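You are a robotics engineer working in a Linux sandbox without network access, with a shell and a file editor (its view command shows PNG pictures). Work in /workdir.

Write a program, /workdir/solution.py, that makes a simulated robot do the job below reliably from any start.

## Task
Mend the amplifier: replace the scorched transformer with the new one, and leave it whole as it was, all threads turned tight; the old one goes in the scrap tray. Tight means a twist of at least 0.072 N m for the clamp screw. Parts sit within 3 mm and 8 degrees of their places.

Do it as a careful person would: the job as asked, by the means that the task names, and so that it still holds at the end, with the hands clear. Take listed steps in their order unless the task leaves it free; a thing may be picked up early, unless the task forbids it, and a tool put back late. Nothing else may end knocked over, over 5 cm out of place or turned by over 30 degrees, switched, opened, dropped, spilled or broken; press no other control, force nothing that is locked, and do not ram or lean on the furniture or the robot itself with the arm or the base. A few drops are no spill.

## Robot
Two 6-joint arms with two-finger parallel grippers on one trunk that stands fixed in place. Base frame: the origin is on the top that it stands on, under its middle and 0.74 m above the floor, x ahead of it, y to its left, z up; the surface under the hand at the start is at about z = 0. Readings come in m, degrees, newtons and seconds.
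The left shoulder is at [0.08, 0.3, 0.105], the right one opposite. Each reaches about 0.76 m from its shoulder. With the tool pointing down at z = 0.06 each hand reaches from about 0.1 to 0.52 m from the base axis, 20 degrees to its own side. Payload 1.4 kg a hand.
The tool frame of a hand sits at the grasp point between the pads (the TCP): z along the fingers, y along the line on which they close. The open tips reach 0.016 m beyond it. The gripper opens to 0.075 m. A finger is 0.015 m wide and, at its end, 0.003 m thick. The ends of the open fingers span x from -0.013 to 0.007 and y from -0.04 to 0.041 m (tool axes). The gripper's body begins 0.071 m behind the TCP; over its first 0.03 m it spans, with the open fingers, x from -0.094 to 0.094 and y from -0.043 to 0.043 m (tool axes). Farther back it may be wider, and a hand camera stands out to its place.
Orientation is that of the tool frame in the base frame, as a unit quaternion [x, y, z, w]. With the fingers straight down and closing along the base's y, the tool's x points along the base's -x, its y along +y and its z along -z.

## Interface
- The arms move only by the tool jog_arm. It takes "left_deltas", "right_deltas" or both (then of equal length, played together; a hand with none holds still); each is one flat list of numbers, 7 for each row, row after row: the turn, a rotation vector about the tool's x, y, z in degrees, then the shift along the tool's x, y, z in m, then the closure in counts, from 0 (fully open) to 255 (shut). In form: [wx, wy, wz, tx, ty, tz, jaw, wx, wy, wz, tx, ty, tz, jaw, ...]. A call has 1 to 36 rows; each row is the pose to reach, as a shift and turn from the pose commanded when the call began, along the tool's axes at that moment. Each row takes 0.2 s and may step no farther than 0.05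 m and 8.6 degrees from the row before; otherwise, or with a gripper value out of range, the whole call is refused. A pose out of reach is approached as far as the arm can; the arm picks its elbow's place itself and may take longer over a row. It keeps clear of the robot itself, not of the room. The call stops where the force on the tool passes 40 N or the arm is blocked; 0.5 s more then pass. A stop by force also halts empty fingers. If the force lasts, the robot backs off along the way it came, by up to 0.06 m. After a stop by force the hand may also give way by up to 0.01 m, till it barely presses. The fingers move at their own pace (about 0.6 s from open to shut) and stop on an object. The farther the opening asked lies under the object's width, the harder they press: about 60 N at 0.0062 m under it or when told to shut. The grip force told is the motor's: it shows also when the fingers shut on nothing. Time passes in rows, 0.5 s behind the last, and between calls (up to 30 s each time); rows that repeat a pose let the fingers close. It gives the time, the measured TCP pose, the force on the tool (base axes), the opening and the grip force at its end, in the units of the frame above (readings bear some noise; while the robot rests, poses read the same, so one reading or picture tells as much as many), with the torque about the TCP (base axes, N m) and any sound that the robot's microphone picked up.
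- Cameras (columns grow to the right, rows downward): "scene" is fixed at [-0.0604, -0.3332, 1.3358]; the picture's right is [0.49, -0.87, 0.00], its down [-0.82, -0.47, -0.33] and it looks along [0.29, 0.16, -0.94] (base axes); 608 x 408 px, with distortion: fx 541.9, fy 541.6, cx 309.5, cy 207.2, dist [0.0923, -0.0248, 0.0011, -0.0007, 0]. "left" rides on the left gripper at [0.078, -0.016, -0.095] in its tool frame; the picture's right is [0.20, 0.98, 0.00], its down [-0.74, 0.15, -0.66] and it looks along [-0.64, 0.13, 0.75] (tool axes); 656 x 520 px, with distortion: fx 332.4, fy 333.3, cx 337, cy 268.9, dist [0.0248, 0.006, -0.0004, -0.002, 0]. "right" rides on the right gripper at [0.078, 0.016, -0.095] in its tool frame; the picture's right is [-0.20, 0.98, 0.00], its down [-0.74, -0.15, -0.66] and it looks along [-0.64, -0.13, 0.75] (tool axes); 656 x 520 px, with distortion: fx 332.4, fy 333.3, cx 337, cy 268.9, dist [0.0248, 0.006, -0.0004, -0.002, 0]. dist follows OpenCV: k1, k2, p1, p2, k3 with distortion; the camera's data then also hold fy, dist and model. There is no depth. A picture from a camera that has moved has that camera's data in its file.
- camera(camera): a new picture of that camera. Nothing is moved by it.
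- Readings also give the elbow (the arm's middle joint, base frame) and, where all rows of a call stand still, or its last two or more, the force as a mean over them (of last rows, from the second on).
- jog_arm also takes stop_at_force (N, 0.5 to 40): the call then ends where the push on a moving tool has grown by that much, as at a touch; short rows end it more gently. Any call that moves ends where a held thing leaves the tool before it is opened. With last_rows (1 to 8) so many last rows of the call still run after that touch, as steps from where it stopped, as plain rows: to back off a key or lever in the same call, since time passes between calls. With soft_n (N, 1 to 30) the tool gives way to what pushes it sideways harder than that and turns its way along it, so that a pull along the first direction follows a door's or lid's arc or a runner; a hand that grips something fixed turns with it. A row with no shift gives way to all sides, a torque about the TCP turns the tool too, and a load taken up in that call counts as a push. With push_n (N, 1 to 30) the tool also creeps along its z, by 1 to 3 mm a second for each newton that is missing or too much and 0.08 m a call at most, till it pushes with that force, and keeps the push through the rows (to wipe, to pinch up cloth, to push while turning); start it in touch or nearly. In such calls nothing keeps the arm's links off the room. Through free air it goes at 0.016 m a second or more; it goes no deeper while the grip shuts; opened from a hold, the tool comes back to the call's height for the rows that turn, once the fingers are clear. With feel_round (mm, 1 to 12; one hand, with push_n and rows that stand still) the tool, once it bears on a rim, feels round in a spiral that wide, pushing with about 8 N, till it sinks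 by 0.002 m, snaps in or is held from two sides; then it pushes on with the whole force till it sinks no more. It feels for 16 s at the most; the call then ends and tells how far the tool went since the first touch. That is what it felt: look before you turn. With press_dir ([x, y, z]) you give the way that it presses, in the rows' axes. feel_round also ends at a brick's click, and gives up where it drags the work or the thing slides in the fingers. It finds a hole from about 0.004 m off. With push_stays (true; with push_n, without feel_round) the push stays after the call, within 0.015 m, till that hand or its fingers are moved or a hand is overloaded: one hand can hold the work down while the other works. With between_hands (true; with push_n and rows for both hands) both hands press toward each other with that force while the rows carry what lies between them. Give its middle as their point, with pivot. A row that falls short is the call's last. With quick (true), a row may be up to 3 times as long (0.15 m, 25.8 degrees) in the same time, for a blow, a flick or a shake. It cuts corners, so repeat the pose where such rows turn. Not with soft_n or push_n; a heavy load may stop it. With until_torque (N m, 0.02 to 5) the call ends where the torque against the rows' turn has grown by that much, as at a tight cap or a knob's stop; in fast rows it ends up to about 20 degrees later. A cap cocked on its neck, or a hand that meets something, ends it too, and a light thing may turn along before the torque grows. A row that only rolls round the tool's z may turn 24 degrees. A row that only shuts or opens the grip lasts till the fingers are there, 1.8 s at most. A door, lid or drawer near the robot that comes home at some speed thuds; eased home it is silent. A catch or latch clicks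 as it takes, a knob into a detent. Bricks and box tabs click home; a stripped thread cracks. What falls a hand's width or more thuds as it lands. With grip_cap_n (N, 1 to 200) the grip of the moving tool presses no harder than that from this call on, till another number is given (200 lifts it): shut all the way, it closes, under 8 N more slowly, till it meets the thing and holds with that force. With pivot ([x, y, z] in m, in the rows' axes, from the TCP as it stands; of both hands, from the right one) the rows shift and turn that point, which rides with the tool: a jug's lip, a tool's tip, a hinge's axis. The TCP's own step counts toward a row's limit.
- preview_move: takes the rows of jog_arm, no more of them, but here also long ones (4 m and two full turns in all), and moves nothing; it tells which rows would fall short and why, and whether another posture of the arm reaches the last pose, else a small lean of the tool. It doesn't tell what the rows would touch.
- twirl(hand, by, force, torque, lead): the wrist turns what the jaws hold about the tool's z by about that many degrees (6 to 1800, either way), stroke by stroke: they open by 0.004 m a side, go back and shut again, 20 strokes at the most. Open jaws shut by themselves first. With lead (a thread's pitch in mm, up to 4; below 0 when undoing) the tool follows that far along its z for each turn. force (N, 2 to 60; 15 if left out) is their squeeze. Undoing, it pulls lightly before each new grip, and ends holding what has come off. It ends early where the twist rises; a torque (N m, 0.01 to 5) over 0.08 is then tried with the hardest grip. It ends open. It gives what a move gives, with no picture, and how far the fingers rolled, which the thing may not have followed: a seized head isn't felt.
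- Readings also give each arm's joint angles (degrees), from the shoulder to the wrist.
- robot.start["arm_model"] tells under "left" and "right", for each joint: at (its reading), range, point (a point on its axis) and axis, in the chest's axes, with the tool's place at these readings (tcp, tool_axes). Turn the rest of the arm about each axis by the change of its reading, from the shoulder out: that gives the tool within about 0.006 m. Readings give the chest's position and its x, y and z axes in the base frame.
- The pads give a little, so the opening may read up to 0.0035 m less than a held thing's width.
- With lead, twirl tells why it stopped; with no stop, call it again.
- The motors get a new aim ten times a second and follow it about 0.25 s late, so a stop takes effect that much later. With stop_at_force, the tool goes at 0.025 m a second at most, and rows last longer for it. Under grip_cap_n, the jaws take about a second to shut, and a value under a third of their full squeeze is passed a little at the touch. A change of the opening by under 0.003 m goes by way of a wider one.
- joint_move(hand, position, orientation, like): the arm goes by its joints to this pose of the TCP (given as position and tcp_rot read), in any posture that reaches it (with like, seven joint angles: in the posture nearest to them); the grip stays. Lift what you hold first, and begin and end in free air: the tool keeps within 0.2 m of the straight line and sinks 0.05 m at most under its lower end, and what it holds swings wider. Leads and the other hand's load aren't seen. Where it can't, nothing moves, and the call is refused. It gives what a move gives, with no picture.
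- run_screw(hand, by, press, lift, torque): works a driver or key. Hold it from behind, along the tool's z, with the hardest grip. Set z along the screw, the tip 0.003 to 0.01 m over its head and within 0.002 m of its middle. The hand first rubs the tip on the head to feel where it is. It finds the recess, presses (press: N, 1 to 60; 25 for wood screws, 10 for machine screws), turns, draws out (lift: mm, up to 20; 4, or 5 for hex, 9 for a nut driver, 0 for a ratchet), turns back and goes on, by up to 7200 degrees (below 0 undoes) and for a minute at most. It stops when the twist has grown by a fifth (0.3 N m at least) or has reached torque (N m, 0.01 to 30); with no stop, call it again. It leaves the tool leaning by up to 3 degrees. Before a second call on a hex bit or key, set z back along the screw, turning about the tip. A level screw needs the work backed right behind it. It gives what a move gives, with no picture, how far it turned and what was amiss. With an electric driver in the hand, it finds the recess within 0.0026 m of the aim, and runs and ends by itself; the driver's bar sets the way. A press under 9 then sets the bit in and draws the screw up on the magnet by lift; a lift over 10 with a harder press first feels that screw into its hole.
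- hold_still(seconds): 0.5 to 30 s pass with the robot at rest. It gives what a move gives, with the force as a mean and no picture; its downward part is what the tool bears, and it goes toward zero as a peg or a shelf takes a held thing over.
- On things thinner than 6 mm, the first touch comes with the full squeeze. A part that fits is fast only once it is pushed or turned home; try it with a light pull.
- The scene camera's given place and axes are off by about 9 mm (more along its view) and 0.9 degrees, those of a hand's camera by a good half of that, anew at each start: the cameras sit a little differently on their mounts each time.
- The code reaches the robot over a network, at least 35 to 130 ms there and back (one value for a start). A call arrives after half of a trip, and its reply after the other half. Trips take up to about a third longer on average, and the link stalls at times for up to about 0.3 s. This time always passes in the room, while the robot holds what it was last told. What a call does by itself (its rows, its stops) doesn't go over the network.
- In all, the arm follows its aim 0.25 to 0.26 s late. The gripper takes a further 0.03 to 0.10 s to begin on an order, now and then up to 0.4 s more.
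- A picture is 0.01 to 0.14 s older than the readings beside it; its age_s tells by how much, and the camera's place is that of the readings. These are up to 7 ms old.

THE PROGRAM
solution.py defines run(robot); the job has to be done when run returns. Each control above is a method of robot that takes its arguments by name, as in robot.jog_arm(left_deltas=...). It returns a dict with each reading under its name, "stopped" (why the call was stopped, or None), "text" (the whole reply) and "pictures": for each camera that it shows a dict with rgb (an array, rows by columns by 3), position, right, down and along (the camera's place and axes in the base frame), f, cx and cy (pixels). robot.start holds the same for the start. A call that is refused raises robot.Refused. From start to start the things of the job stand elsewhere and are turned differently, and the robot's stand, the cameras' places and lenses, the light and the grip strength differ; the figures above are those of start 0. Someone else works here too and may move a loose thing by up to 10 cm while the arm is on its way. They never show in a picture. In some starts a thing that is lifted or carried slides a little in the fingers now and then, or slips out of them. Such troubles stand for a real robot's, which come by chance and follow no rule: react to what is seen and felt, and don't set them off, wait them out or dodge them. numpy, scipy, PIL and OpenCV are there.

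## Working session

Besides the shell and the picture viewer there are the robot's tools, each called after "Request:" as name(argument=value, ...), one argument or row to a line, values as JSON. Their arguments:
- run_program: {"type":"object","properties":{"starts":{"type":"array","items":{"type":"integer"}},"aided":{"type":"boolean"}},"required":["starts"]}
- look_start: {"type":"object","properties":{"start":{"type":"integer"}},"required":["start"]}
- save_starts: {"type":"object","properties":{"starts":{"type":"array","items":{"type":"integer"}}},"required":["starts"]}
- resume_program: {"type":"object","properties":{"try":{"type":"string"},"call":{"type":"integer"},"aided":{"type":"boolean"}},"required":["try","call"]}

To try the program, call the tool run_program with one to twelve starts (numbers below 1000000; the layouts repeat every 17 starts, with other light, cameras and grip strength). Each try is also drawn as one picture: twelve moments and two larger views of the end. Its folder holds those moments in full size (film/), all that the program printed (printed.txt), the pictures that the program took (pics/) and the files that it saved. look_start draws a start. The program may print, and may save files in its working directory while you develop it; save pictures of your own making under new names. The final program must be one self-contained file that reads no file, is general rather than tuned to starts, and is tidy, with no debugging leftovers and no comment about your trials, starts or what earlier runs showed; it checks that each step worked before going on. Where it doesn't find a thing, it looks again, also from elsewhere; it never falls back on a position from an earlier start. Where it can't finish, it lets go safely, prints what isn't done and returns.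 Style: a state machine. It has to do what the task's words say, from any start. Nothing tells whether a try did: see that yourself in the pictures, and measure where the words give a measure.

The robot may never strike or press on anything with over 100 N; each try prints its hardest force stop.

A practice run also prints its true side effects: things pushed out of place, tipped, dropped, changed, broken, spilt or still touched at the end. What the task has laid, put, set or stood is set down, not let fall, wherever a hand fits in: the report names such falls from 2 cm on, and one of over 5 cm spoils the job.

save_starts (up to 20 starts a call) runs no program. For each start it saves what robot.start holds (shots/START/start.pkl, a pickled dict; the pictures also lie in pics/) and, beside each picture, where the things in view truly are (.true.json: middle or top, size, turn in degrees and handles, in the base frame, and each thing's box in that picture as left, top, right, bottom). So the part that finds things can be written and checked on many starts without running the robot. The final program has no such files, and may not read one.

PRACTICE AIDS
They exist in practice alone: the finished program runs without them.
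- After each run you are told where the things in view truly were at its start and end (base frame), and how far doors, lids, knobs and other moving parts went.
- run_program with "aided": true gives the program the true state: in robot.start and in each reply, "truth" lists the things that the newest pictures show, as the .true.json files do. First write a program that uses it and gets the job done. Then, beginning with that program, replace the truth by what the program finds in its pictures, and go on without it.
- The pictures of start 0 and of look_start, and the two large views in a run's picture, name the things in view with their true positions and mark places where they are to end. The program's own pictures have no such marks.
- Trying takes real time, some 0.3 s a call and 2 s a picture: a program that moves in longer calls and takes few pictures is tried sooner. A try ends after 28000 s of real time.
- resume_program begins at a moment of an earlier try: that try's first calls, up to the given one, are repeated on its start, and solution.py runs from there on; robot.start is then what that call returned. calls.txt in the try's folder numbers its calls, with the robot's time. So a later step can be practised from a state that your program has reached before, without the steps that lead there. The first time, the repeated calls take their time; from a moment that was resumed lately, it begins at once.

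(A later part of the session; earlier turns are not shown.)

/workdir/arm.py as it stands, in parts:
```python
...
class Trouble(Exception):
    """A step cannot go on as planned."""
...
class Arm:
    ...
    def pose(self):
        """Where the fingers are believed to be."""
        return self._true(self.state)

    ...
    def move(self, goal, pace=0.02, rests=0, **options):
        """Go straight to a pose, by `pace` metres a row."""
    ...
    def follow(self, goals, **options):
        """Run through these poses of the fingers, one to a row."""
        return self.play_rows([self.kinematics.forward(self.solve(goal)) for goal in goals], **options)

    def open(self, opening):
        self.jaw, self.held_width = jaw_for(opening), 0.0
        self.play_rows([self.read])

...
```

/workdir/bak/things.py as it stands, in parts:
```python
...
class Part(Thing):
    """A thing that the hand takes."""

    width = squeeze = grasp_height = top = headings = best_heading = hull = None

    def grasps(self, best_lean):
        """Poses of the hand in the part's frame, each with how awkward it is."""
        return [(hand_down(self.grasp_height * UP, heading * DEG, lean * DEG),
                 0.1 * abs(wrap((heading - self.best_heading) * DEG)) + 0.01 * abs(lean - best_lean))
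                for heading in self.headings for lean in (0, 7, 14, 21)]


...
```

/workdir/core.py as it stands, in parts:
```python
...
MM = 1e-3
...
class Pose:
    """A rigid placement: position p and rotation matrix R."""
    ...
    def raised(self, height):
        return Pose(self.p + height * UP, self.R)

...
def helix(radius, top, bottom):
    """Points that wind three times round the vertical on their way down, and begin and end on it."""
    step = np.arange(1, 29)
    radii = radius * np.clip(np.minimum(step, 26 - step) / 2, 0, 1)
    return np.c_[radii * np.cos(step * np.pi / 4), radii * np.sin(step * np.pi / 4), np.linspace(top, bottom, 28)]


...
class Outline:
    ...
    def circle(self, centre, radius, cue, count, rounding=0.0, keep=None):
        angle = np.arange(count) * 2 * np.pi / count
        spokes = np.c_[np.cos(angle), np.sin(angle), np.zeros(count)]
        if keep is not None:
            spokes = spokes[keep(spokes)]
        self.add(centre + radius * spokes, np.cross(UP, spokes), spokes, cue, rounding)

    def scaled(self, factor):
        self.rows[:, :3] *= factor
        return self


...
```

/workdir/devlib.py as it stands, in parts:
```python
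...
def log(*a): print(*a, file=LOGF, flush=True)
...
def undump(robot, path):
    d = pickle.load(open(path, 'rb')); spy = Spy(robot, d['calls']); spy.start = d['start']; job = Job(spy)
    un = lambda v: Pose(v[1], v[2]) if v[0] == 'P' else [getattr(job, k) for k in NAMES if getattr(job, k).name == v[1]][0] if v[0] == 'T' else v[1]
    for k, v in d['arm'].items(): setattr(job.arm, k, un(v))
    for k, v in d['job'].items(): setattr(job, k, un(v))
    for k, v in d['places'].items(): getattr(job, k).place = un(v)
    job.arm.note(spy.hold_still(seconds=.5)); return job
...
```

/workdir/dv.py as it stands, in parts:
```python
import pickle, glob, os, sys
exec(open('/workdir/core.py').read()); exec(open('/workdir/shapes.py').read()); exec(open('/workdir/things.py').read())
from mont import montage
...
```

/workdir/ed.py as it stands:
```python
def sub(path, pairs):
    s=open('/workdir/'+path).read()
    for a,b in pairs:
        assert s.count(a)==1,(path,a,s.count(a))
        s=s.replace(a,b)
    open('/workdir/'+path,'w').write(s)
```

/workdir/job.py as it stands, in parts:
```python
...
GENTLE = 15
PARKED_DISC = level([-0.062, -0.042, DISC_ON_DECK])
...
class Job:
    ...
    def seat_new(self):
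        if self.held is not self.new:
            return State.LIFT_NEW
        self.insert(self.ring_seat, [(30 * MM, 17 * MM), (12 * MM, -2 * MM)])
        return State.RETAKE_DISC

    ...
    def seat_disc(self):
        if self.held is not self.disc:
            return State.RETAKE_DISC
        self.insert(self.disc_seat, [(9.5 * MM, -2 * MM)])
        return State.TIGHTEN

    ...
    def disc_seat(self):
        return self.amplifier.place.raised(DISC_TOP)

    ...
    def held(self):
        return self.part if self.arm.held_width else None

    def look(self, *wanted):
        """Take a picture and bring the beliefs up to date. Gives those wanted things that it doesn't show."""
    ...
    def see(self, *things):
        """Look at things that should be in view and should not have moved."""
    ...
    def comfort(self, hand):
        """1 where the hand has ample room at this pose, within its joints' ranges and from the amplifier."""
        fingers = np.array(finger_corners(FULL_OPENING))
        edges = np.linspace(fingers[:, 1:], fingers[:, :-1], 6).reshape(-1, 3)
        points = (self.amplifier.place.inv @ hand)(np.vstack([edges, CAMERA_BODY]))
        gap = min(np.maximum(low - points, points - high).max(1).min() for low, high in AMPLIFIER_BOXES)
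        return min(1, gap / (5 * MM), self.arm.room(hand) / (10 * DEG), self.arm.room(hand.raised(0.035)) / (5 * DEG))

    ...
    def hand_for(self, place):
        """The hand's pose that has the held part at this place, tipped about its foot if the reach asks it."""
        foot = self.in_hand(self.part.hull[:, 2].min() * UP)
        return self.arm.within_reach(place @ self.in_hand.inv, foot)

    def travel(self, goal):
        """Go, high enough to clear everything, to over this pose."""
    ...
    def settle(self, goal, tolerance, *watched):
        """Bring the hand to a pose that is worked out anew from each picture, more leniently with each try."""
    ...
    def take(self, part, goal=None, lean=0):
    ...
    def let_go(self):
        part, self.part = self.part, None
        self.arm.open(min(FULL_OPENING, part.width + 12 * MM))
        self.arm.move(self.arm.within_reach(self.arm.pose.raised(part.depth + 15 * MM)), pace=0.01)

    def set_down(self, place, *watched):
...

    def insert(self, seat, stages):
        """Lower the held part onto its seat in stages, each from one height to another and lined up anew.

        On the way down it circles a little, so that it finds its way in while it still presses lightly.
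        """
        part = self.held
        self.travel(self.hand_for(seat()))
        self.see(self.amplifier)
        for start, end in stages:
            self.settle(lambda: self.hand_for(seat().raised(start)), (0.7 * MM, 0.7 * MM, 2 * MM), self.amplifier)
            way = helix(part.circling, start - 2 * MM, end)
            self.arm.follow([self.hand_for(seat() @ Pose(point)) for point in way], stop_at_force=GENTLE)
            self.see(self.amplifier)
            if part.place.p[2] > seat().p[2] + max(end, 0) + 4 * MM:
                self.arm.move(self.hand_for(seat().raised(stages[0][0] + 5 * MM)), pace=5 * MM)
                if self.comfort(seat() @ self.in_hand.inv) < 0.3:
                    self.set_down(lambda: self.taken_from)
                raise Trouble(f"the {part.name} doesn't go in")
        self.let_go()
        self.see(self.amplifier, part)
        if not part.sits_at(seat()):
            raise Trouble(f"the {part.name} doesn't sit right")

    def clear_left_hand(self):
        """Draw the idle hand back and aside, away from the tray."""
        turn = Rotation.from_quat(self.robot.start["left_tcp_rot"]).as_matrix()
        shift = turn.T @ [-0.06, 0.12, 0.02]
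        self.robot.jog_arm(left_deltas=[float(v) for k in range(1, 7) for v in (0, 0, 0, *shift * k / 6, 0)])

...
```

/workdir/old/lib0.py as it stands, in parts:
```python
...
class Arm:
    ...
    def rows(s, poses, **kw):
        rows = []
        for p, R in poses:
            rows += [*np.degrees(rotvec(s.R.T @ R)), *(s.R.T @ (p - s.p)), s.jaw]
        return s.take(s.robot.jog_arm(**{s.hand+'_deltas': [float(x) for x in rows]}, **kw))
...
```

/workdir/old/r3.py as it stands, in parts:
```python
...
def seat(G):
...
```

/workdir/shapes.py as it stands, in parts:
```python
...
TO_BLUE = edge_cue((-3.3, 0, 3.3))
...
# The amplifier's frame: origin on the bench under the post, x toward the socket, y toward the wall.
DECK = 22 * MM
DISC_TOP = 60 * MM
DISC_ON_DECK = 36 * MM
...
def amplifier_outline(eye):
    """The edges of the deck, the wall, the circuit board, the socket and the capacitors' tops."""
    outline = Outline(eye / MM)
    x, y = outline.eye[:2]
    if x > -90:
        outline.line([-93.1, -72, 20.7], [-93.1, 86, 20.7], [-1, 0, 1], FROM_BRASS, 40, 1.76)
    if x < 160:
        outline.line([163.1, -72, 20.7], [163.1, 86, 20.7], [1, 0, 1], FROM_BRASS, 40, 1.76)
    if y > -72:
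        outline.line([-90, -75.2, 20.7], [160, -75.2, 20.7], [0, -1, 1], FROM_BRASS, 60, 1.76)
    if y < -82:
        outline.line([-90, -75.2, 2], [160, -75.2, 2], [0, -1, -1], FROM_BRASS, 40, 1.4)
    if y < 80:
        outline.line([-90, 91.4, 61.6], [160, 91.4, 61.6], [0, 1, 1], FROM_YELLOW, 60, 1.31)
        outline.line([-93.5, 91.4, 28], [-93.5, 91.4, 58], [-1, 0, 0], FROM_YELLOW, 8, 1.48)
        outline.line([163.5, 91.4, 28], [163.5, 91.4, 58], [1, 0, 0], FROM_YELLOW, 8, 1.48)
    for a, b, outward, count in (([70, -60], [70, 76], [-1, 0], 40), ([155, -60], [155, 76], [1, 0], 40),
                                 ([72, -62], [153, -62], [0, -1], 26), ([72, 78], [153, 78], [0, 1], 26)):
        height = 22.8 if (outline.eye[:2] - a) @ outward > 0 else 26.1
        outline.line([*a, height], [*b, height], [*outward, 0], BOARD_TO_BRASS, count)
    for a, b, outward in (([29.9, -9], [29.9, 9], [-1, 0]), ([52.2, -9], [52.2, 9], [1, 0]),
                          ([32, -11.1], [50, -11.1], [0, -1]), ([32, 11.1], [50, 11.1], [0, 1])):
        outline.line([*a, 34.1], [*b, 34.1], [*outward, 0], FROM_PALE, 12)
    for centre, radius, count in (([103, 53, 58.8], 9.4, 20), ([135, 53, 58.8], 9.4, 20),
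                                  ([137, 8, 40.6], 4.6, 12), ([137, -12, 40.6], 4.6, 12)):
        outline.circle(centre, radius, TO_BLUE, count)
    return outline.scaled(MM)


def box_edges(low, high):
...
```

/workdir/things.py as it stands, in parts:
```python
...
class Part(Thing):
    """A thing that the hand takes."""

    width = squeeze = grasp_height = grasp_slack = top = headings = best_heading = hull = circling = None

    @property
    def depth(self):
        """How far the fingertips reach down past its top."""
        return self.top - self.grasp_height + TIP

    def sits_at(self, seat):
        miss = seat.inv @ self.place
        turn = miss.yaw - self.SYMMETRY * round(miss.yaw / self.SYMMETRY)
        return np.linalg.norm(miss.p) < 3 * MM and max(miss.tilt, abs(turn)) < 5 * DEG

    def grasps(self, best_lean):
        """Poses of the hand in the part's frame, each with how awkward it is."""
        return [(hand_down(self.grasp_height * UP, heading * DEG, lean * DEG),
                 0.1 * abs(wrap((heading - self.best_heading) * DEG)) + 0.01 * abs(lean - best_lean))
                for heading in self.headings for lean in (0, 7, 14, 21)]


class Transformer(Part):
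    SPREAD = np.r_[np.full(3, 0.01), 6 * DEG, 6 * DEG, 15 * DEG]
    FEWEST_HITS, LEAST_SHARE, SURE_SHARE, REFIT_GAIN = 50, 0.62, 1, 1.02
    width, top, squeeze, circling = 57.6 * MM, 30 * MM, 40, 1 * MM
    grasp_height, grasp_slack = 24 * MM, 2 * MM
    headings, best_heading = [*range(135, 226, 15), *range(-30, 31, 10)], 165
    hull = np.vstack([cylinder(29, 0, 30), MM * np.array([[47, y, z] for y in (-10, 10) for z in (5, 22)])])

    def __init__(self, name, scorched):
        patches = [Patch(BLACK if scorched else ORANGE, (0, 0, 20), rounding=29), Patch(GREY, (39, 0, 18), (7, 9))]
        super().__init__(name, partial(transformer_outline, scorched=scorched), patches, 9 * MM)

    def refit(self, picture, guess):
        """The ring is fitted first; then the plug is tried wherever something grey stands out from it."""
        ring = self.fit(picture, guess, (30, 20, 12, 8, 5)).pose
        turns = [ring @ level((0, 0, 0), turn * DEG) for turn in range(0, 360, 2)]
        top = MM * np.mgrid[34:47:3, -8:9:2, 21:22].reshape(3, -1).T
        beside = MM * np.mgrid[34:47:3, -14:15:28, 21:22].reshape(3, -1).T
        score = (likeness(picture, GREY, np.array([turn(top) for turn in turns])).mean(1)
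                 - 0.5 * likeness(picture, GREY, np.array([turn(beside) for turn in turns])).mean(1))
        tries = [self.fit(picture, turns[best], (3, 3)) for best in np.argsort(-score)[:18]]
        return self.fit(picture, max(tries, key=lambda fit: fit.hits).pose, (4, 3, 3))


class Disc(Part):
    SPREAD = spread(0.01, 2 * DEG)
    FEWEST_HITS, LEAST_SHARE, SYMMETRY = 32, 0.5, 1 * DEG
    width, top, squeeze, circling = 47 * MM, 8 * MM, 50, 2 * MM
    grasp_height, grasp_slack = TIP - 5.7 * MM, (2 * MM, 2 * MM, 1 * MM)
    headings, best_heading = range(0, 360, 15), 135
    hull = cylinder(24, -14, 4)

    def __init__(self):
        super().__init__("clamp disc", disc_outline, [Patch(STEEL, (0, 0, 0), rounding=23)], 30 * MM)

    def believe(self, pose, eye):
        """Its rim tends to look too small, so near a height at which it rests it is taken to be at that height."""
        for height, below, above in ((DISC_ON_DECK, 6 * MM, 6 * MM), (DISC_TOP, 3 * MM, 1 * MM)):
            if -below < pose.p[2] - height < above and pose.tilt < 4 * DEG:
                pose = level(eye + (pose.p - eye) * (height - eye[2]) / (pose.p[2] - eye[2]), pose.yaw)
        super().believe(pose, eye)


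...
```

```bash
cd /workdir; grep -E "TRIAL|released" runs/028_start33/log.txt | sed 's/  */ /g; s/\[ /[/g; s/ \]/]/g' | sort -s -k3,3; cat runs/028_start33/printed.txt | tail -3
```

```text
  File "solution.py", line 748, in play_rows
    raise Trouble("the load has slipped out of the fingers")
<run_path>.Trouble: the load has slipped out of the fingers
```

```bash
cd /workdir && cat runs/028_start33/log.txt | sed "s/{'stop_at_force': 15}/s15/; s/  */ /g; s/\[ /[/g; s/ \]/]/g" | cut -c1-260; ls runs/028_start33 runs/028_start33/film; cat runs/028_start33/printed.txt | head -5;  sed -n 1,16p runs/027_start33/log.txt | sed "s/{'stop_at_force': 15}/s15/; s/  */ /g; s/\[ /[/g; s/ \]/]/g" | cut -c1-260
```

```text
 196 t273 rows 1 {'seconds': 0.5} F [0.3 -0.3 -1.] Tz -0.02 w 69.4 0.1 
== RETAKE_DISC call 196 19:03:10
grasp (135, 0)
 197 t275 rows 8 F [-0.1 -0.5 -0.1] Tz 0.05 w 69.4 0.0 
 198 t276 rows 1 F [1.8 1.7 0.7] Tz 0.01 w 63.6 0.1 
 L199 tip [-61. -44.2 86.2] amp 122/136 [-0.1 0.7 0. 0.2 -0.1 -0.] | cla 60/64 [1.1 0.6 -2.5 0.1 -0.9 -0.] TRUE [247. -19. 29.] 0 -114.0
 200 t278 rows 6 s15 F [0.3 0.3 0.9] Tz -0.03 w 63.6 0.0 
 L201 tip [-60.7 -44.3 55.1] amp 104/120 [-0.1 0.6 0.3 0.2 0.1 -0.1] | cla 57/64 [0.9 0.2 -1.3 0.8 -0.5 0.] TRUE [247. -19. 29.] 0 -114.0
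 202 t280 rows 5 s15 F [-0.6 0.1 0.3] Tz 0.0 w 63.6 0.1 
 L203 tip [-63.2 -43.5 30.6] amp 55/71 [-0.4 -0.2 0. 0.2 0.1 0.1] | cla 56/64 [-0.7 0.2 0.2 -0.7 -0.6 -0.] TRUE [247. -19. 29.] 0 -114.0
 204 t282 rows 1 {'grip_cap_n': 50} F [0.1 0.3 0.3] Tz -0.03 w 46.8 54.1 
 L205 tip [-62.4 -43. 29.5] cla 51/64 [1.8 0.1 0.7 0. -0.6 0.] | amp 52/63 [-0.1 0.2 -0.1 0.1 0.1 0.1] HELD in [-0.5 -0.7 11.] at [-62.3 -42.2 35.6 0.6 -0.4] TRUE [248. -19. 29.] 0 -114.0
 206 t284 rows 5 F [-0.4 0.4 -2.3] Tz -0.04 w 46.8 55.1 
 207 t286 rows 4 F [-0.9 -1.4 -1.2] Tz 0.0 w 0.0 41.4 stopped in row 4 (right hand): the held thing left the tool; the comma
 208 t287 rows 1 F [-0.1 -0.1 -0.3] Tz 0.01 w 74.3 0.0 
runs/028_start33:
calls.txt
film
film.png
job_196.pkl
k199.pkl
k201.pkl
k203.pkl
k205.pkl
log.txt
pics
printed.txt
solution.py

runs/028_start33/film:
00_272s.png
01_272s.png
02_272s.png
03_286s.png
04_286s.png
05_286s.png
06_286s.png
07_286s.png
08_286s.png
09_287s.png
10_287s.png
11_287s.png
Traceback (most recent call last):
== RETAKE_DISC call 196 19:00:38
grasp (135, 0)
 197 t275 rows 8 F [-0.9 -1.4 -0.5] Tz 0.03 w 69.4 0.0 
 198 t276 rows 1 F [0.8 0.5 -0.1] Tz -0.01 w 63.6 0.1 
 L199 tip [-61.1 -44.6 86.3] amp 121/136 [-0.1 0.9 0.1 0.2 -0. -0.1] | cla 60/64 [1.1 0.6 -2.5 0.1 -1. -0.] TRUE [247. -19. 29.] 0 -114.0
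 200 t278 rows 6 s15 F [0.1 -0.3 0.8] Tz -0.01 w 63.6 0.0 
 L201 tip [-61.2 -44.6 55.8] amp 102/119 [-0. 0.2 0.3 0.2 0. -0.1] | cla 57/64 [0.9 0.3 -1.4 0.6 -0.5 0.] TRUE [247. -19. 29.] 0 -114.0
 202 t280 rows 5 s15 F [-0.8 -0.9 1.6] Tz -0.02 w 63.6 0.0 
 L203 tip [-61.8 -43. 29.8] amp 53/65 [-0.5 0.6 0.2 0.1 0.2 0.1] | cla 53/64 [0.4 0.1 -1. 0.2 -0.6 0.] TRUE [247. -19. 29.] 0 -114.0
 204 t282 rows 1 {'grip_cap_n': 50} F [-0.8 -0.4 -0.2] Tz 0.01 w 46.8 53.9 
 L205 tip [-62.2 -42.1 28.9] cla 50/64 [1. -1.2 0.1 0.2 -0.8 0.] | amp 54/72 [-0.1 -0.2 -0.1 0.1 -0. 0.1] HELD in [0. -0.7 10.8] at [-61.7 -41.6 35.2 0.5 -0.4] TRUE [248. -20. 29.] 0 -114.0
 206 t284 rows 5 F [-0.3 0.5 -2.1] Tz -0.03 w 46.8 55.1 
 207 t285 rows 4 F [-1.3 -2.1 -2.5] Tz 0.03 w 46.8 53.8 
 208 t287 rows 7 F [2.3 2.1 0.3] Tz -0.01 w 46.8 53.4 
 L209 tip [-0.6 -1. 92.9] cla 60/64 [-0.4 0. -0. -0.3 -0.9 -0.] | amp 230/250 [0. 0.3 0. 0.1 -0.1 0.1] HELD in [0.3 -0.5 10.9] at [-0. -0.8 99.1 1. -0.2] TRUE [261. -93. 93.] 0 -114.0
```

View /workdir/runs/028_start33/film.png

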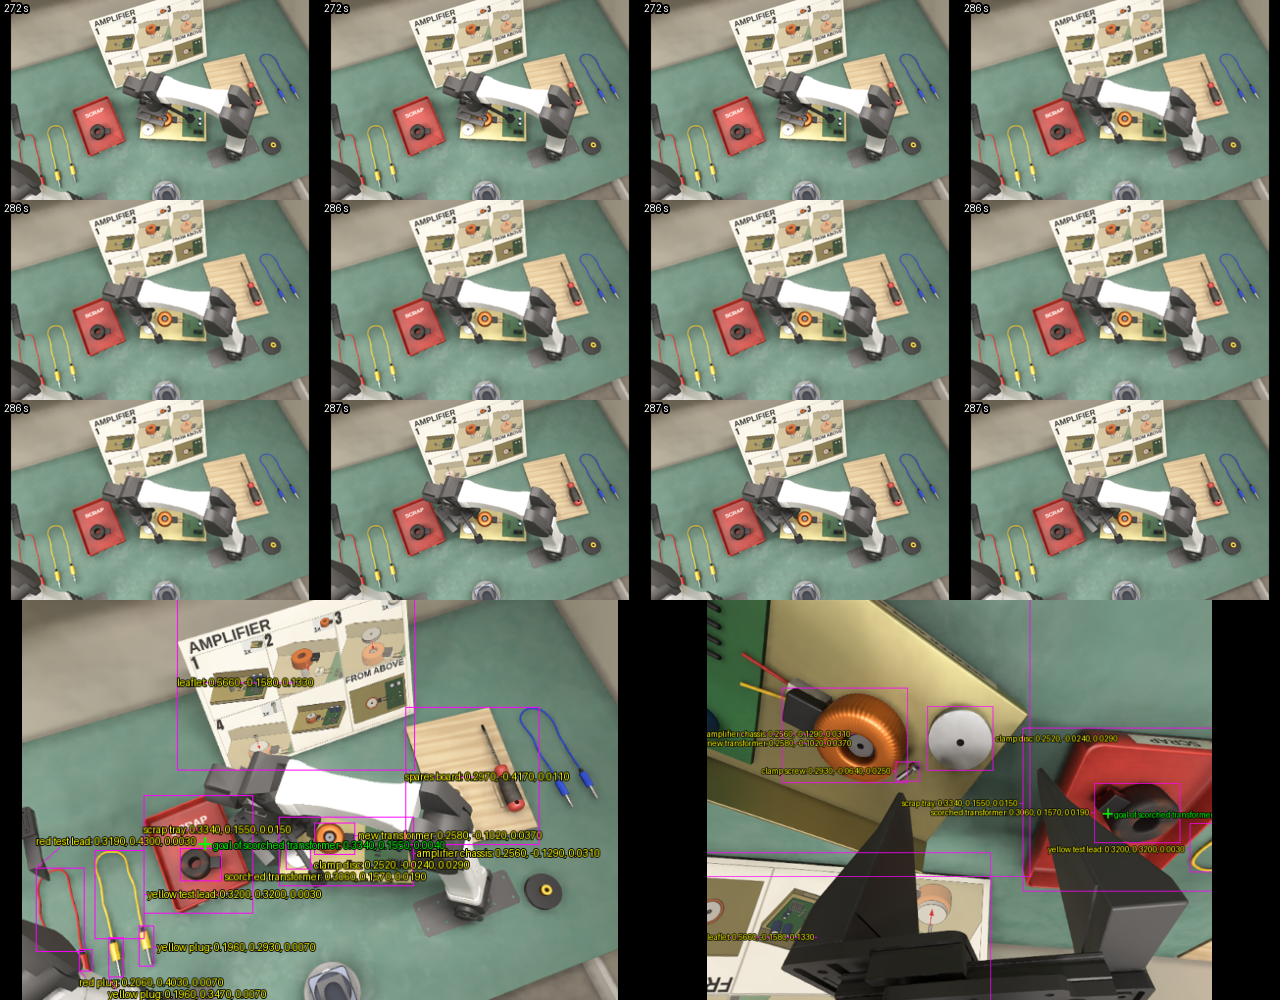

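Request:
resume_program(
  try="024_start33",
  call=195,
  aided=true,
)

```text
start 33: the program ran to its end; ended at 596 s after 272 calls; force stops 0; side effects: ps disc is still touched; picture: runs/029_start33/film.png
truly, at the start (base frame, m): amplifier chassis middle [0.256, -0.128, 0.031], turned -113.0 degrees; new transformer middle [0.395, -0.398, 0.024], turned 143.0 degrees; clamp disc middle [0.262, -0.093, 0.053], turned -113.0 degrees; clamp screw middle [0.262, -0.093, 0.052], turned -113.0 degrees; scorched transformer middle [0.259, -0.102, 0.037], turned -113.0 degrees; scrap top [0.334, 0.155, 0.004], turned -86.0 degrees; yellow test lead middle [0.32, 0.32, 0.003]; red test lead middle [0.319, 0.43, 0.003]; scrap tray middle [0.334, 0.155, 0.015], turned -86.0 degrees; spares board middle [0.297, -0.417, 0.011], turned -96.0 degrees; leaflet middle [0.566, -0.158, 0.133], turned -89.0 degrees; yellow plug middle [0.196, 0.293, 0.007], turned -90.0 degrees; yellow plug middle [0.196, 0.347, 0.007], turned -90.0 degrees; cross screwdriver middle [0.291, -0.479, 0.024], turned -6.0 degrees; red plug middle [0.206, 0.457, 0.007], turned -90.0 degrees; blue test lead middle [0.319, -0.61, 0.003]
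truly, at the end (base frame, m): amplifier chassis middle [0.275, -0.127, 0.031], turned -121.0 degrees; new transformer middle [0.282, -0.101, 0.037], turned -121.0 degrees; clamp disc middle [0.287, -0.092, 0.068], turned -122.0 degrees; clamp screw middle [0.286, -0.092, 0.067], turned 24.0 degrees; scorched transformer middle [0.306, 0.157, 0.019], turned -107.0 degrees; scrap top [0.334, 0.155, 0.004], turned -86.0 degrees; red test lead middle [0.319, 0.43, 0.003]; yellow test lead middle [0.32, 0.32, 0.003]; red plug middle [0.206, 0.403, 0.007], turned -90.0 degrees; yellow plug middle [0.196, 0.347, 0.007], turned -90.0 degrees; yellow plug middle [0.196, 0.293, 0.007], turned -90.0 degrees; scrap tray middle [0.334, 0.155, 0.015], turned -86.0 degrees; leaflet middle [0.566, -0.158, 0.133], turned -89.0 degrees; yellow polishing cloth middle [0.519, 0.61, 0.017], its own corners [[0.501, 0.616, 0.001], [0.475, 0.54, 0.001], [0.579, 0.601, 0.001], [0.61, 0.663, 0.001]], 22% lying open; spares board middle [0.297, -0.417, 0.011], turned -96.0 degrees; cross screwdriver middle [0.291, -0.479, 0.024], turned -6.0 degrees
```

```bash
cd /workdir; grep -E "TRIAL|released" runs/029_start33/log.txt | sed 's/  */ /g; s/\[ /[/g; s/ \]/]/g' | sort -s -k3,3; cat runs/029_start33/printed.txt | tail -3
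```

```text
TRIAL rho 0.0 ring [0.4 0.2] miss [1. 0.4] 1.0 post [2.8 0.1] [65.1 0.2] true 0.059 2 False [0.5 -0.5 11.2] 2.0
TRIAL rho 0.0 ring [0.4 0.1] miss [-1.2 0.1] 1.2 post [-1.1 0.8] [63. 0.5] true 0.056 2 False [0.9 -0.4 10.6] 1.0
TRIAL rho 0.0 ring [0.2 0.4] miss [1.2 -2.2] 2.5 post [1.1 -1.8] [65. 0.4] true 0.059 2 False [0.5 -0.5 11.2] 1.6
TRIAL rho 0.0 ring [0. -0.1] miss [-0.2 2.] 2.0 post [0.1 2.1] [65.1 0.4] true 0.059 1 False [0.4 -0.6 11.4] 1.9
TRIAL rho 0.0 ring [0.4 0.5] miss [-1.2 -1.5] 2.0 post [-1.7 -1.5] [65. 0.2] true 0.059 2 False [0.5 -0.5 11.3] 2.1
TRIAL rho 0.0 ring [0.1 -0.2] miss [1. 0.1] 1.0 post [1.7 1.5] [65.1 0.4] true 0.059 2 False [0.4 -0.6 11.4] 2.4
TRIAL rho 0.0 ring [0.5 -0.] miss [-2.2 -0.4] 2.2 post [-1.6 0.2] [65. 0.7] true 0.059 2 False [0.5 -0.6 11.4] 2.4
TRIAL rho 0.0 ring [0.5 -0.1] miss [1.3 0.2] 1.3 post [0.6 0.] [64.6 0.2] true 0.059 2 False [0.5 -0.6 11.4] 2.8
TRIAL rho 0.0 ring [0.5 0.1] miss [-0. 1.5] 1.5 post [-1.1 0.8] [62.2 0.3] true 0.056 2 False [0.4 -0.6 11.5] 2.8
TRIAL rho 0.0 ring [0.4 0.6] miss [0.1 -2.1] 2.1 post [-0.9 -1.4] [64.6 0.3] true 0.059 2 False [0.4 -0.6 11.5] 3.0
TRIAL rho 0.0 ring [0.4 0.6] miss [0.5 0.8] 0.9 post [1.3 0.4] [64.8 0.2] true 0.059 2 False [0.4 -0.7 11.5] 3.1
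TRIAL rho 0.0 ring [0.4 0.7] miss [-1.4 -0.9] 1.6 post [-0.6 -1.] [64.7 0.2] true 0.059 2 False [0.4 -0.6 11.5] 3.2
TRIAL rho 2.0 ring [0.4 0.1] miss [1.2 0.] 1.2 post [2.4 -0.1] [65.1 0.] true 0.059 2 False [0.5 -0.6 11.3] 2.1
TRIAL rho 2.0 ring [0.1 0.4] miss [-1.3 1.3] 1.9 post [-0.2 0.6] [60.9 0.2] true 0.054 1 False [0.7 -0.5 10.9] 1.3
TRIAL rho 2.0 ring [0.2 0.4] miss [1.1 -1.5] 1.9 post [-0.1 -0.2] [61.1 0.3] true 0.055 1 False [0.5 -0.6 11.3] 1.7
TRIAL rho 2.0 ring [0.1 -0.1] miss [0.4 1.3] 1.3 post [-2.1 2.4] [65.1 0.7] true 0.059 1 False [0.4 -0.6 11.4] 2.1
TRIAL rho 2.0 ring [0.5 0.5] miss [-0.5 -1.1] 1.2 post [0.1 -2.2] [64.8 0.4] true 0.059 2 False [0.5 -0.5 11.4] 2.3
TRIAL rho 2.0 ring [0.2 -0.1] miss [0.1 1.1] 1.1 post [0.3 0.8] [61.3 0.3] true 0.056 2 False [0.4 -0.6 11.5] 2.4
TRIAL rho 2.0 ring [0.4 -0.1] miss [-1.3 -0.2] 1.3 post [-1.7 2.5] [65. 0.8] true 0.059 2 False [0.4 -0.7 11.4] 2.6
TRIAL rho 2.0 ring [0.5 -0.] miss [0.6 -0.8] 1.0 post [-0.1 -0.5] [64.4 0.7] true 0.059 2 False [0.4 -0.6 11.5] 2.9
TRIAL rho 2.0 ring [0.3 0.2] miss [-1. 1.8] 2.0 post [-0.2 1.3] [62.1 0.4] true 0.056 2 False [0.4 -0.6 11.5] 2.9
TRIAL rho 2.0 ring [0.4 0.6] miss [-0.1 -1.8] 1.8 post [-1.2 -2.7] [64.7 0.4] true 0.059 2 False [0.4 -0.6 11.5] 3.1
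TRIAL rho 2.0 ring [0.4 0.5] miss [0.7 1.1] 1.3 post [0.2 0.6] [61. 0.6] true 0.055 2 False [0.5 -0.6 11.4] 3.0
TRIAL rho 2.0 ring [0.4 0.8] miss [-0.9 -1.4] 1.6 post [-1.9 -1.3] [64.8 0.5] true 0.059 2 False [0.4 -0.6 11.5] 3.3
TRIAL rho 3.0 ring [0.4 0.2] miss [0.9 0.9] 1.2 post [0.4 0.3] [61.3 0.6] true 0.055 2 False [0.8 -0.4 10.8] 1.3
TRIAL rho 3.0 ring [0.1 0.3] miss [-1.4 0.8] 1.7 post [-0.6 1.] [61.7 0.2] true 0.055 1 False [0.6 -0.5 11.] 1.5
TRIAL rho 3.0 ring [-0.1 0.4] miss [1.2 -1.2] 1.7 post [0.4 -0.] [60.8 0.5] true 0.055 1 False [0.4 -0.6 11.3] 1.7
TRIAL rho 3.0 ring [-0. -0.1] miss [-0.1 1.1] 1.1 post [0.3 1.7] [60.2 0.4] true 0.054 2 False [0.4 -0.6 11.4] 2.2
TRIAL rho 3.0 ring [0.4 0.5] miss [-0.6 -0.5] 0.8 post [-0.4 0.1] [61.6 0.7] true 0.056 1 False [0.4 -0.6 11.5] 2.3
TRIAL rho 3.0 ring [0.2 -0.3] miss [0.8 2.3] 2.4 post [0.3 1.2] [62.5 0.3] true 0.057 2 False [0.4 -0.6 11.4] 2.3
TRIAL rho 3.0 ring [0.5 -0.1] miss [-1.5 -0.2] 1.5 post [-1.8 0.4] [65. 1.] true 0.059 2 False [0.4 -0.6 11.4] 2.7
TRIAL rho 3.0 ring [0.5 -0.1] miss [0.9 0.2] 0.9 post [0. 1.2] [62.9 0.3] true 0.057 1 False [0.5 -0.6 11.3] 2.7
TRIAL rho 3.0 ring [0.4 0.3] miss [-0.8 1.1] 1.3 post [-0.4 1.1] [61.6 0.4] true 0.056 2 False [0.4 -0.6 11.5] 2.9
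TRIAL rho 3.0 ring [0.3 0.6] miss [-0.2 -1.8] 1.8 post [0.9 -2.1] [64.5 0.3] true 0.059 2 False [0.4 -0.7 11.6] 3.2
TRIAL rho 3.0 ring [0.3 0.7] miss [0.9 0.5] 1.1 post [-0.2 0.7] [62.2 0.7] true 0.056 2 False [0.4 -0.6 11.5] 3.0
TRIAL rho 3.0 ring [0.4 0.8] miss [-0.6 -1.] 1.2 post [-1. 0.4] [62.4 0.1] true 0.056 2 False [0.5 -0.6 11.4] 3.2
```

```bash
cd /workdir && grep -il "click" runs/024_*/log.txt | wc -l; for s in 22 33; do ./sec 024_start$s SEAT_NEW RETAKE_DISC 230 | tail -12; done; python3 - <<'E'
from ed import sub
sub('shapes.py',[("""        outline.circle(centre, radius, TO_BLUE, count)
    return outline.scaled(MM)
""","""        outline.circle(centre, radius, TO_BLUE, count)
    outline.rows[:, :2] -= POST_SEEN_AT
    return outline.scaled(MM)
"""),
("DECK = 22 * MM\n","POST_SEEN_AT = (0.1, 0.6)\nDECK = 22 * MM\n")])
sub('things.py',[("width, top, squeeze, circling = 47 * MM, 8 * MM, 50, 2 * MM","width, top, squeeze = 47 * MM, 8 * MM, 50"),
("width, top, squeeze, circling = 57.6 * MM, 30 * MM, 40, 1 * MM","width, top, squeeze = 57.6 * MM, 30 * MM, 40"),
(" = hull = circling = None"," = hull = None")])
s=open('job.py').read()
a=s.index("    def insert(self"); b=s.index("    def clear_left_hand")
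s=s[:a]+'''    def insert(self, seat, rims):
        """Lower the held part past the rims that it could catch on, at these heights, and press it home."""
        part = self.held
        self.travel(self.hand_for(seat()))
        self.see(self.amplifier)
        if not all(self.pass_rim(seat, rim) for rim in rims):
            self.arm.move(self.hand_for(seat().raised(rims[0] + 8 * MM)), pace=5 * MM)
            if self.comfort(seat() @ self.in_hand.inv) < 0.3:
                self.set_down(lambda: self.taken_from)
            raise Trouble(f"the {part.name} doesn't go in")
        self.arm.move(self.hand_for(seat().raised(-2 * MM)), pace=2 * MM, rests=2, stop_at_force=GENTLE)
        self.let_go()
        self.see(self.amplifier, part)
        if not part.sits_at(seat()):
            raise Trouble(f"the {part.name} doesn't sit right")

    def pass_rim(self, seat, rim):
        """Line the part up and lower it lightly: at first straight, then circling. Tells whether it got past."""
        for radius in (0, 3 * MM, 3 * MM):
            self.settle(lambda: self.hand_for(seat().raised(rim + 3.5 * MM)), (0.7 * MM, 0.7 * MM, 2 * MM),
                        self.amplifier)
            way = helix(radius, rim + 0.5 * MM, rim - 4.5 * MM)[::1 if radius else 3]
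            self.arm.follow([self.hand_for(seat() @ Pose(point)) for point in way], stop_at_force=GENTLE)
            self.see(self.amplifier)
            if self.held.place.p[2] < seat().p[2] + rim - 2.3 * MM:
                return True
        return False

'''+s[b:]
s=s.replace("self.insert(self.ring_seat, [(30 * MM, 17 * MM), (12 * MM, -2 * MM)])","self.insert(self.ring_seat, rims=(24 * MM, 8 * MM))").replace("self.insert(self.disc_seat, [(9.5 * MM, -2 * MM)])","self.insert(self.disc_seat, rims=(6 * MM,))")
open('job.py','w').write(s)
E
cat > exp.py <<'E'
def run(robot):
    job = undump(robot, '/workdir/runs/024_start33/job_195.pkl'); arm = job.arm
    for h in (10, 15, 20, 25, 25, 30, 30, 35, 35, 40, 40, 45, 45, 50, 50, 60, 60):
        job.take(job.disc, job.disc_seat())
        arm.move(arm.pose.raised(5 * MM))
        arm.move(job.hand_for((job.amplifier.place @ PARKED_DISC).raised(h * MM)), pace=8 * MM)
        job.disc.place = job.amplifier.place @ PARKED_DISC
        job.let_go(); job.look(job.disc)
        T = {t['name']: t for t in job.robot.truth}
        d, s = T['clamp disc'], T.get('clamp screw')
        log('DROP', h, d['centre'], d['tilt'], s and (s['centre'], s['tilt'], s['size']))
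        if not s or s['tilt'] > 30: break
E
sh mk
```

```text
0
 L169 tip [-1. 0.2 60.9] new 96/123 [-0.1 -0.2 0.1 -0.4 0.1 -0.2] | amp 142/149 [-0.5 -0.3 0.3 0 -0.1 -0.] HELD in [0.1 -1.1 23.5] at [-0.6 1.1 54.3 0.4 -0.2] TRUE [243. -149. 69.] 1 -92.0
 170 t254 rows 2 s15 F [1.4 1.9 -2.2] Tz -0.01 w 57.5 37.0 
 L171 tip [-0.9 -0.9 58.7] new 92/123 [0. 0 -0.1 0.2 -0.1 0.1] | amp 138/145 [0. -0.1 0 -0.1 0.1 -0.2] HELD in [0.1 -1.1 23.6] at [-0.6 0 52.1 0.4 0.] TRUE [242. -149. 66.] 1 -92.0
 172 t256 rows 4 s15 F [0.1 0.4 -1.5] Tz -0.02 w 57.5 36.8 
 L173 tip [0.3 -1. 42.1] new 97/123 [0 -0.2 0.1 -0.4 -0.3 -0.2] | amp 129/136 [-0.8 -0.3 0.1 -0.2 0.1 0.] HELD in [0.3 -1.1 23.5] at [0.9 -0.1 35.6 0.5 -0.2] TRUE [242. -150. 50.] 1 -92.0
 174 t257 rows 2 s15 F [0. 0 -3.] Tz 0.01 w 57.5 37.2 
 L175 tip [0. -0.2 40.9] new 94/123 [0 0.1 0 0.2 0 0.2] | amp 127/134 [-0.4 0 0.2 0 0.1 0.1] HELD in [0.2 -1.1 23.5] at [0.4 0.6 34.4 0.3 0.4] TRUE [243. -150. 49.] 1 -92.0
 176 t259 rows 10 s15 F [0.1 0.9 6.8] Tz 0.06 w 57.5 37.1 
 L177 tip [-0.4 -0.6 29.8] new 94/123 [0 0.1 0 0.2 0.4 -0.2] | amp 118/126 [0. 0 -0.4 0.1 0 -0.1] HELD in [0.1 -1.1 23.5] at [0 0.3 23.2 0.2 -0.1] TRUE [242. -149. 38.] 1 -92.0
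 178 t260 rows 1 F [-0.5 -0.1 2.6] Tz -0.02 w 69.5 0.1 
 179 t262 rows 4 F [0.9 0.6 -0.6] Tz 0.0 w 69.5 0.1 
 L180 tip [2.3 -3.1 64.6] amp 155/163 [0.1 0.3 0.3 0.1 -0.1 0.] | new 98/124 [0.6 0.6 -1.4 1. -1.1 0.4] TRUE [242. -149. 37.] 0 -92.0
 L184 tip [3.7 0.1 76.9] new 98/124 [0 0.1 -0.1 0.5 0.6 -0.] | amp 186/196 [0.2 0 0.3 0 -0.1 -0.1] HELD in [-3.1 -0.4 40.6] at [1. 1.2 53.4 0.5 -0.4] TRUE [259. -103. 68.] 1 -114.0
 185 t264 rows 2 s15 F [0.9 0.4 -4.4] Tz -0.01 w 57.5 31.8 
 L186 tip [3.2 -1.4 77.2] new 100/123 [0. -0.2 0.1 -0.7 -0.7 -0.] | amp 177/188 [-0.3 0.2 0.1 0 0. 0.1] HELD in [-2.9 -0.6 40.4] at [0.7 -0.2 53.8 0.6 0.1] TRUE [258. -102. 69.] 1 -114.0
 187 t265 rows 4 s15 F [-0.4 1.1 -2.9] Tz 0.0 w 57.5 32.0 
 L188 tip [2.4 -0.1 58.2] new 97/124 [-0.1 0.2 -0.1 0.6 0.8 -0.] | amp 153/162 [0. -0.6 -0.4 0 0 -0.1] HELD in [-3. -0.4 40.5] at [-0.2 0.8 34.8 0.8 0.] TRUE [259. -102. 50.] 1 -114.0
 189 t266 rows 2 s15 F [2.5 2. -3.1] Tz 0.01 w 57.5 31.9 
 L190 tip [2.6 -1.6 55.9] new 95/123 [0 -0.1 0.1 -0.3 -0.3 -0.] | amp 149/158 [-0.5 0.5 0.2 0.1 0 0.1] HELD in [-2.9 -0.5 40.4] at [0.1 -0.4 32.6 0.4 -0.1] TRUE [258. -102. 47.] 1 -114.0
 191 t269 rows 9 s15 F [-1. -0.4 -1.2] Tz 0.02 w 57.5 31.5 
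 L192 tip [2.7 -1.2 46.] new 94/123 [0.1 0.1 -0.1 0.1 0 -0.] | amp 141/145 [-0.1 -0.2 -0.1 0.1 0.1 -0.1] HELD in [-3. -0.5 40.5] at [-0.1 0 22.6 0.4 0.1] TRUE [258. -102. 37.] 0 -114.0
 193 t270 rows 1 F [-1.1 -0.4 -0.6] Tz 0.0 w 69.4 0.1 
 194 t272 rows 4 F [0.2 -0.2 -1.1] Tz 0.04 w 69.4 0.0 
 L195 tip [4.9 -1.9 82.9] amp 176/187 [0.5 0.4 0.1 0.1 -0.1 0.] | new 111/124 [0.6 0.8 -1.5 1.7 -0.4 0.6] TRUE [258. -102. 37.] 0 -114.0
```

Request:
resume_program(
  try="024_start33",
  call=195,
  aided=true,
)

```text
start 33: the program ran to its end; ended at 505 s after 254 calls; force stops 0; side effects: none; picture: runs/030_start33/film.png
truly, at the start (base frame, m): amplifier chassis middle [0.256, -0.128, 0.031], turned -113.0 degrees; new transformer middle [0.395, -0.398, 0.024], turned 143.0 degrees; clamp disc middle [0.262, -0.093, 0.053], turned -113.0 degrees; clamp screw middle [0.262, -0.093, 0.052], turned -113.0 degrees; scorched transformer middle [0.259, -0.102, 0.037], turned -113.0 degrees; scrap top [0.334, 0.155, 0.004], turned -86.0 degrees; yellow test lead middle [0.32, 0.32, 0.003]; red test lead middle [0.319, 0.43, 0.003]; scrap tray middle [0.334, 0.155, 0.015], turned -86.0 degrees; spares board middle [0.297, -0.417, 0.011], turned -96.0 degrees; leaflet middle [0.566, -0.158, 0.133], turned -89.0 degrees; yellow plug middle [0.196, 0.293, 0.007], turned -90.0 degrees; yellow plug middle [0.196, 0.347, 0.007], turned -90.0 degrees; cross screwdriver middle [0.291, -0.479, 0.024], turned -6.0 degrees; red plug middle [0.206, 0.457, 0.007], turned -90.0 degrees; blue test lead middle [0.319, -0.61, 0.003]
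truly, at the end (base frame, m): amplifier chassis middle [0.256, -0.129, 0.031], turned -113.0 degrees; new transformer middle [0.258, -0.102, 0.037], turned -114.0 degrees; clamp disc middle [0.249, -0.02, 0.029], turned -115.0 degrees; clamp screw middle [0.25, -0.02, 0.034], turned 57.0 degrees; scorched transformer middle [0.306, 0.157, 0.019], turned -107.0 degrees; scrap top [0.334, 0.155, 0.004], turned -86.0 degrees; red test lead middle [0.319, 0.43, 0.003]; yellow test lead middle [0.32, 0.32, 0.003]; red plug middle [0.206, 0.403, 0.007], turned -90.0 degrees; yellow plug middle [0.196, 0.347, 0.007], turned -90.0 degrees; scrap tray middle [0.334, 0.155, 0.015], turned -86.0 degrees; yellow plug middle [0.196, 0.293, 0.007], turned -90.0 degrees; yellow polishing cloth middle [0.519, 0.61, 0.017], its own corners [[0.501, 0.616, 0.001], [0.475, 0.54, 0.001], [0.579, 0.601, 0.001], [0.61, 0.663, 0.001]], 22% lying open; leaflet middle [0.566, -0.158, 0.133], turned -89.0 degrees; folded blue t-shirt middle [0.189, 0.788, 0.029], turned -89.0 degrees; spares board middle [0.297, -0.417, 0.011], turned -96.0 degrees
```

```bash
cd /workdir; grep -E "DROP" runs/030_start33/log.txt; cat runs/030_start33/printed.txt | tail -3
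```

```text
DROP 10 [0.249, -0.019, 0.029] 0 ([0.248, -0.02, 0.034], 0, [0.009, 0.009, 0.024])
DROP 15 [0.248, -0.018, 0.029] 0 ([0.248, -0.019, 0.034], 0, [0.009, 0.009, 0.024])
DROP 20 [0.248, -0.021, 0.029] 0 ([0.247, -0.021, 0.034], 0, [0.009, 0.009, 0.024])
DROP 25 [0.249, -0.021, 0.029] 0 ([0.249, -0.021, 0.034], 0, [0.009, 0.009, 0.024])
DROP 25 [0.248, -0.02, 0.029] 0 ([0.247, -0.019, 0.034], 0, [0.009, 0.009, 0.024])
DROP 30 [0.248, -0.021, 0.029] 0 ([0.247, -0.021, 0.034], 0, [0.009, 0.009, 0.024])
DROP 30 [0.247, -0.021, 0.029] 0 ([0.247, -0.021, 0.034], 0, [0.009, 0.009, 0.024])
DROP 35 [0.249, -0.02, 0.029] 0 ([0.249, -0.02, 0.034], 0, [0.009, 0.009, 0.024])
DROP 35 [0.247, -0.021, 0.029] 0 ([0.247, -0.021, 0.034], 0, [0.009, 0.009, 0.024])
DROP 40 [0.248, -0.021, 0.029] 0 ([0.248, -0.022, 0.034], 0, [0.009, 0.009, 0.024])
DROP 40 [0.247, -0.019, 0.029] 0 ([0.246, -0.019, 0.034], 0, [0.009, 0.009, 0.024])
DROP 45 [0.25, -0.02, 0.029] 0 ([0.25, -0.02, 0.034], 0, [0.009, 0.009, 0.024])
DROP 45 [0.248, -0.02, 0.029] 0 ([0.248, -0.02, 0.034], 0, [0.009, 0.009, 0.024])
DROP 50 [0.249, -0.019, 0.029] 0 ([0.248, -0.019, 0.034], 0, [0.009, 0.009, 0.024])
DROP 50 [0.248, -0.02, 0.029] 0 ([0.248, -0.021, 0.034], 0, [0.009, 0.009, 0.024])
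DROP 60 [0.248, -0.02, 0.029] 0 ([0.248, -0.02, 0.034], 0, [0.009, 0.009, 0.024])
DROP 60 [0.249, -0.02, 0.029] 0 ([0.25, -0.02, 0.034], 0, [0.009, 0.009, 0.024])
```

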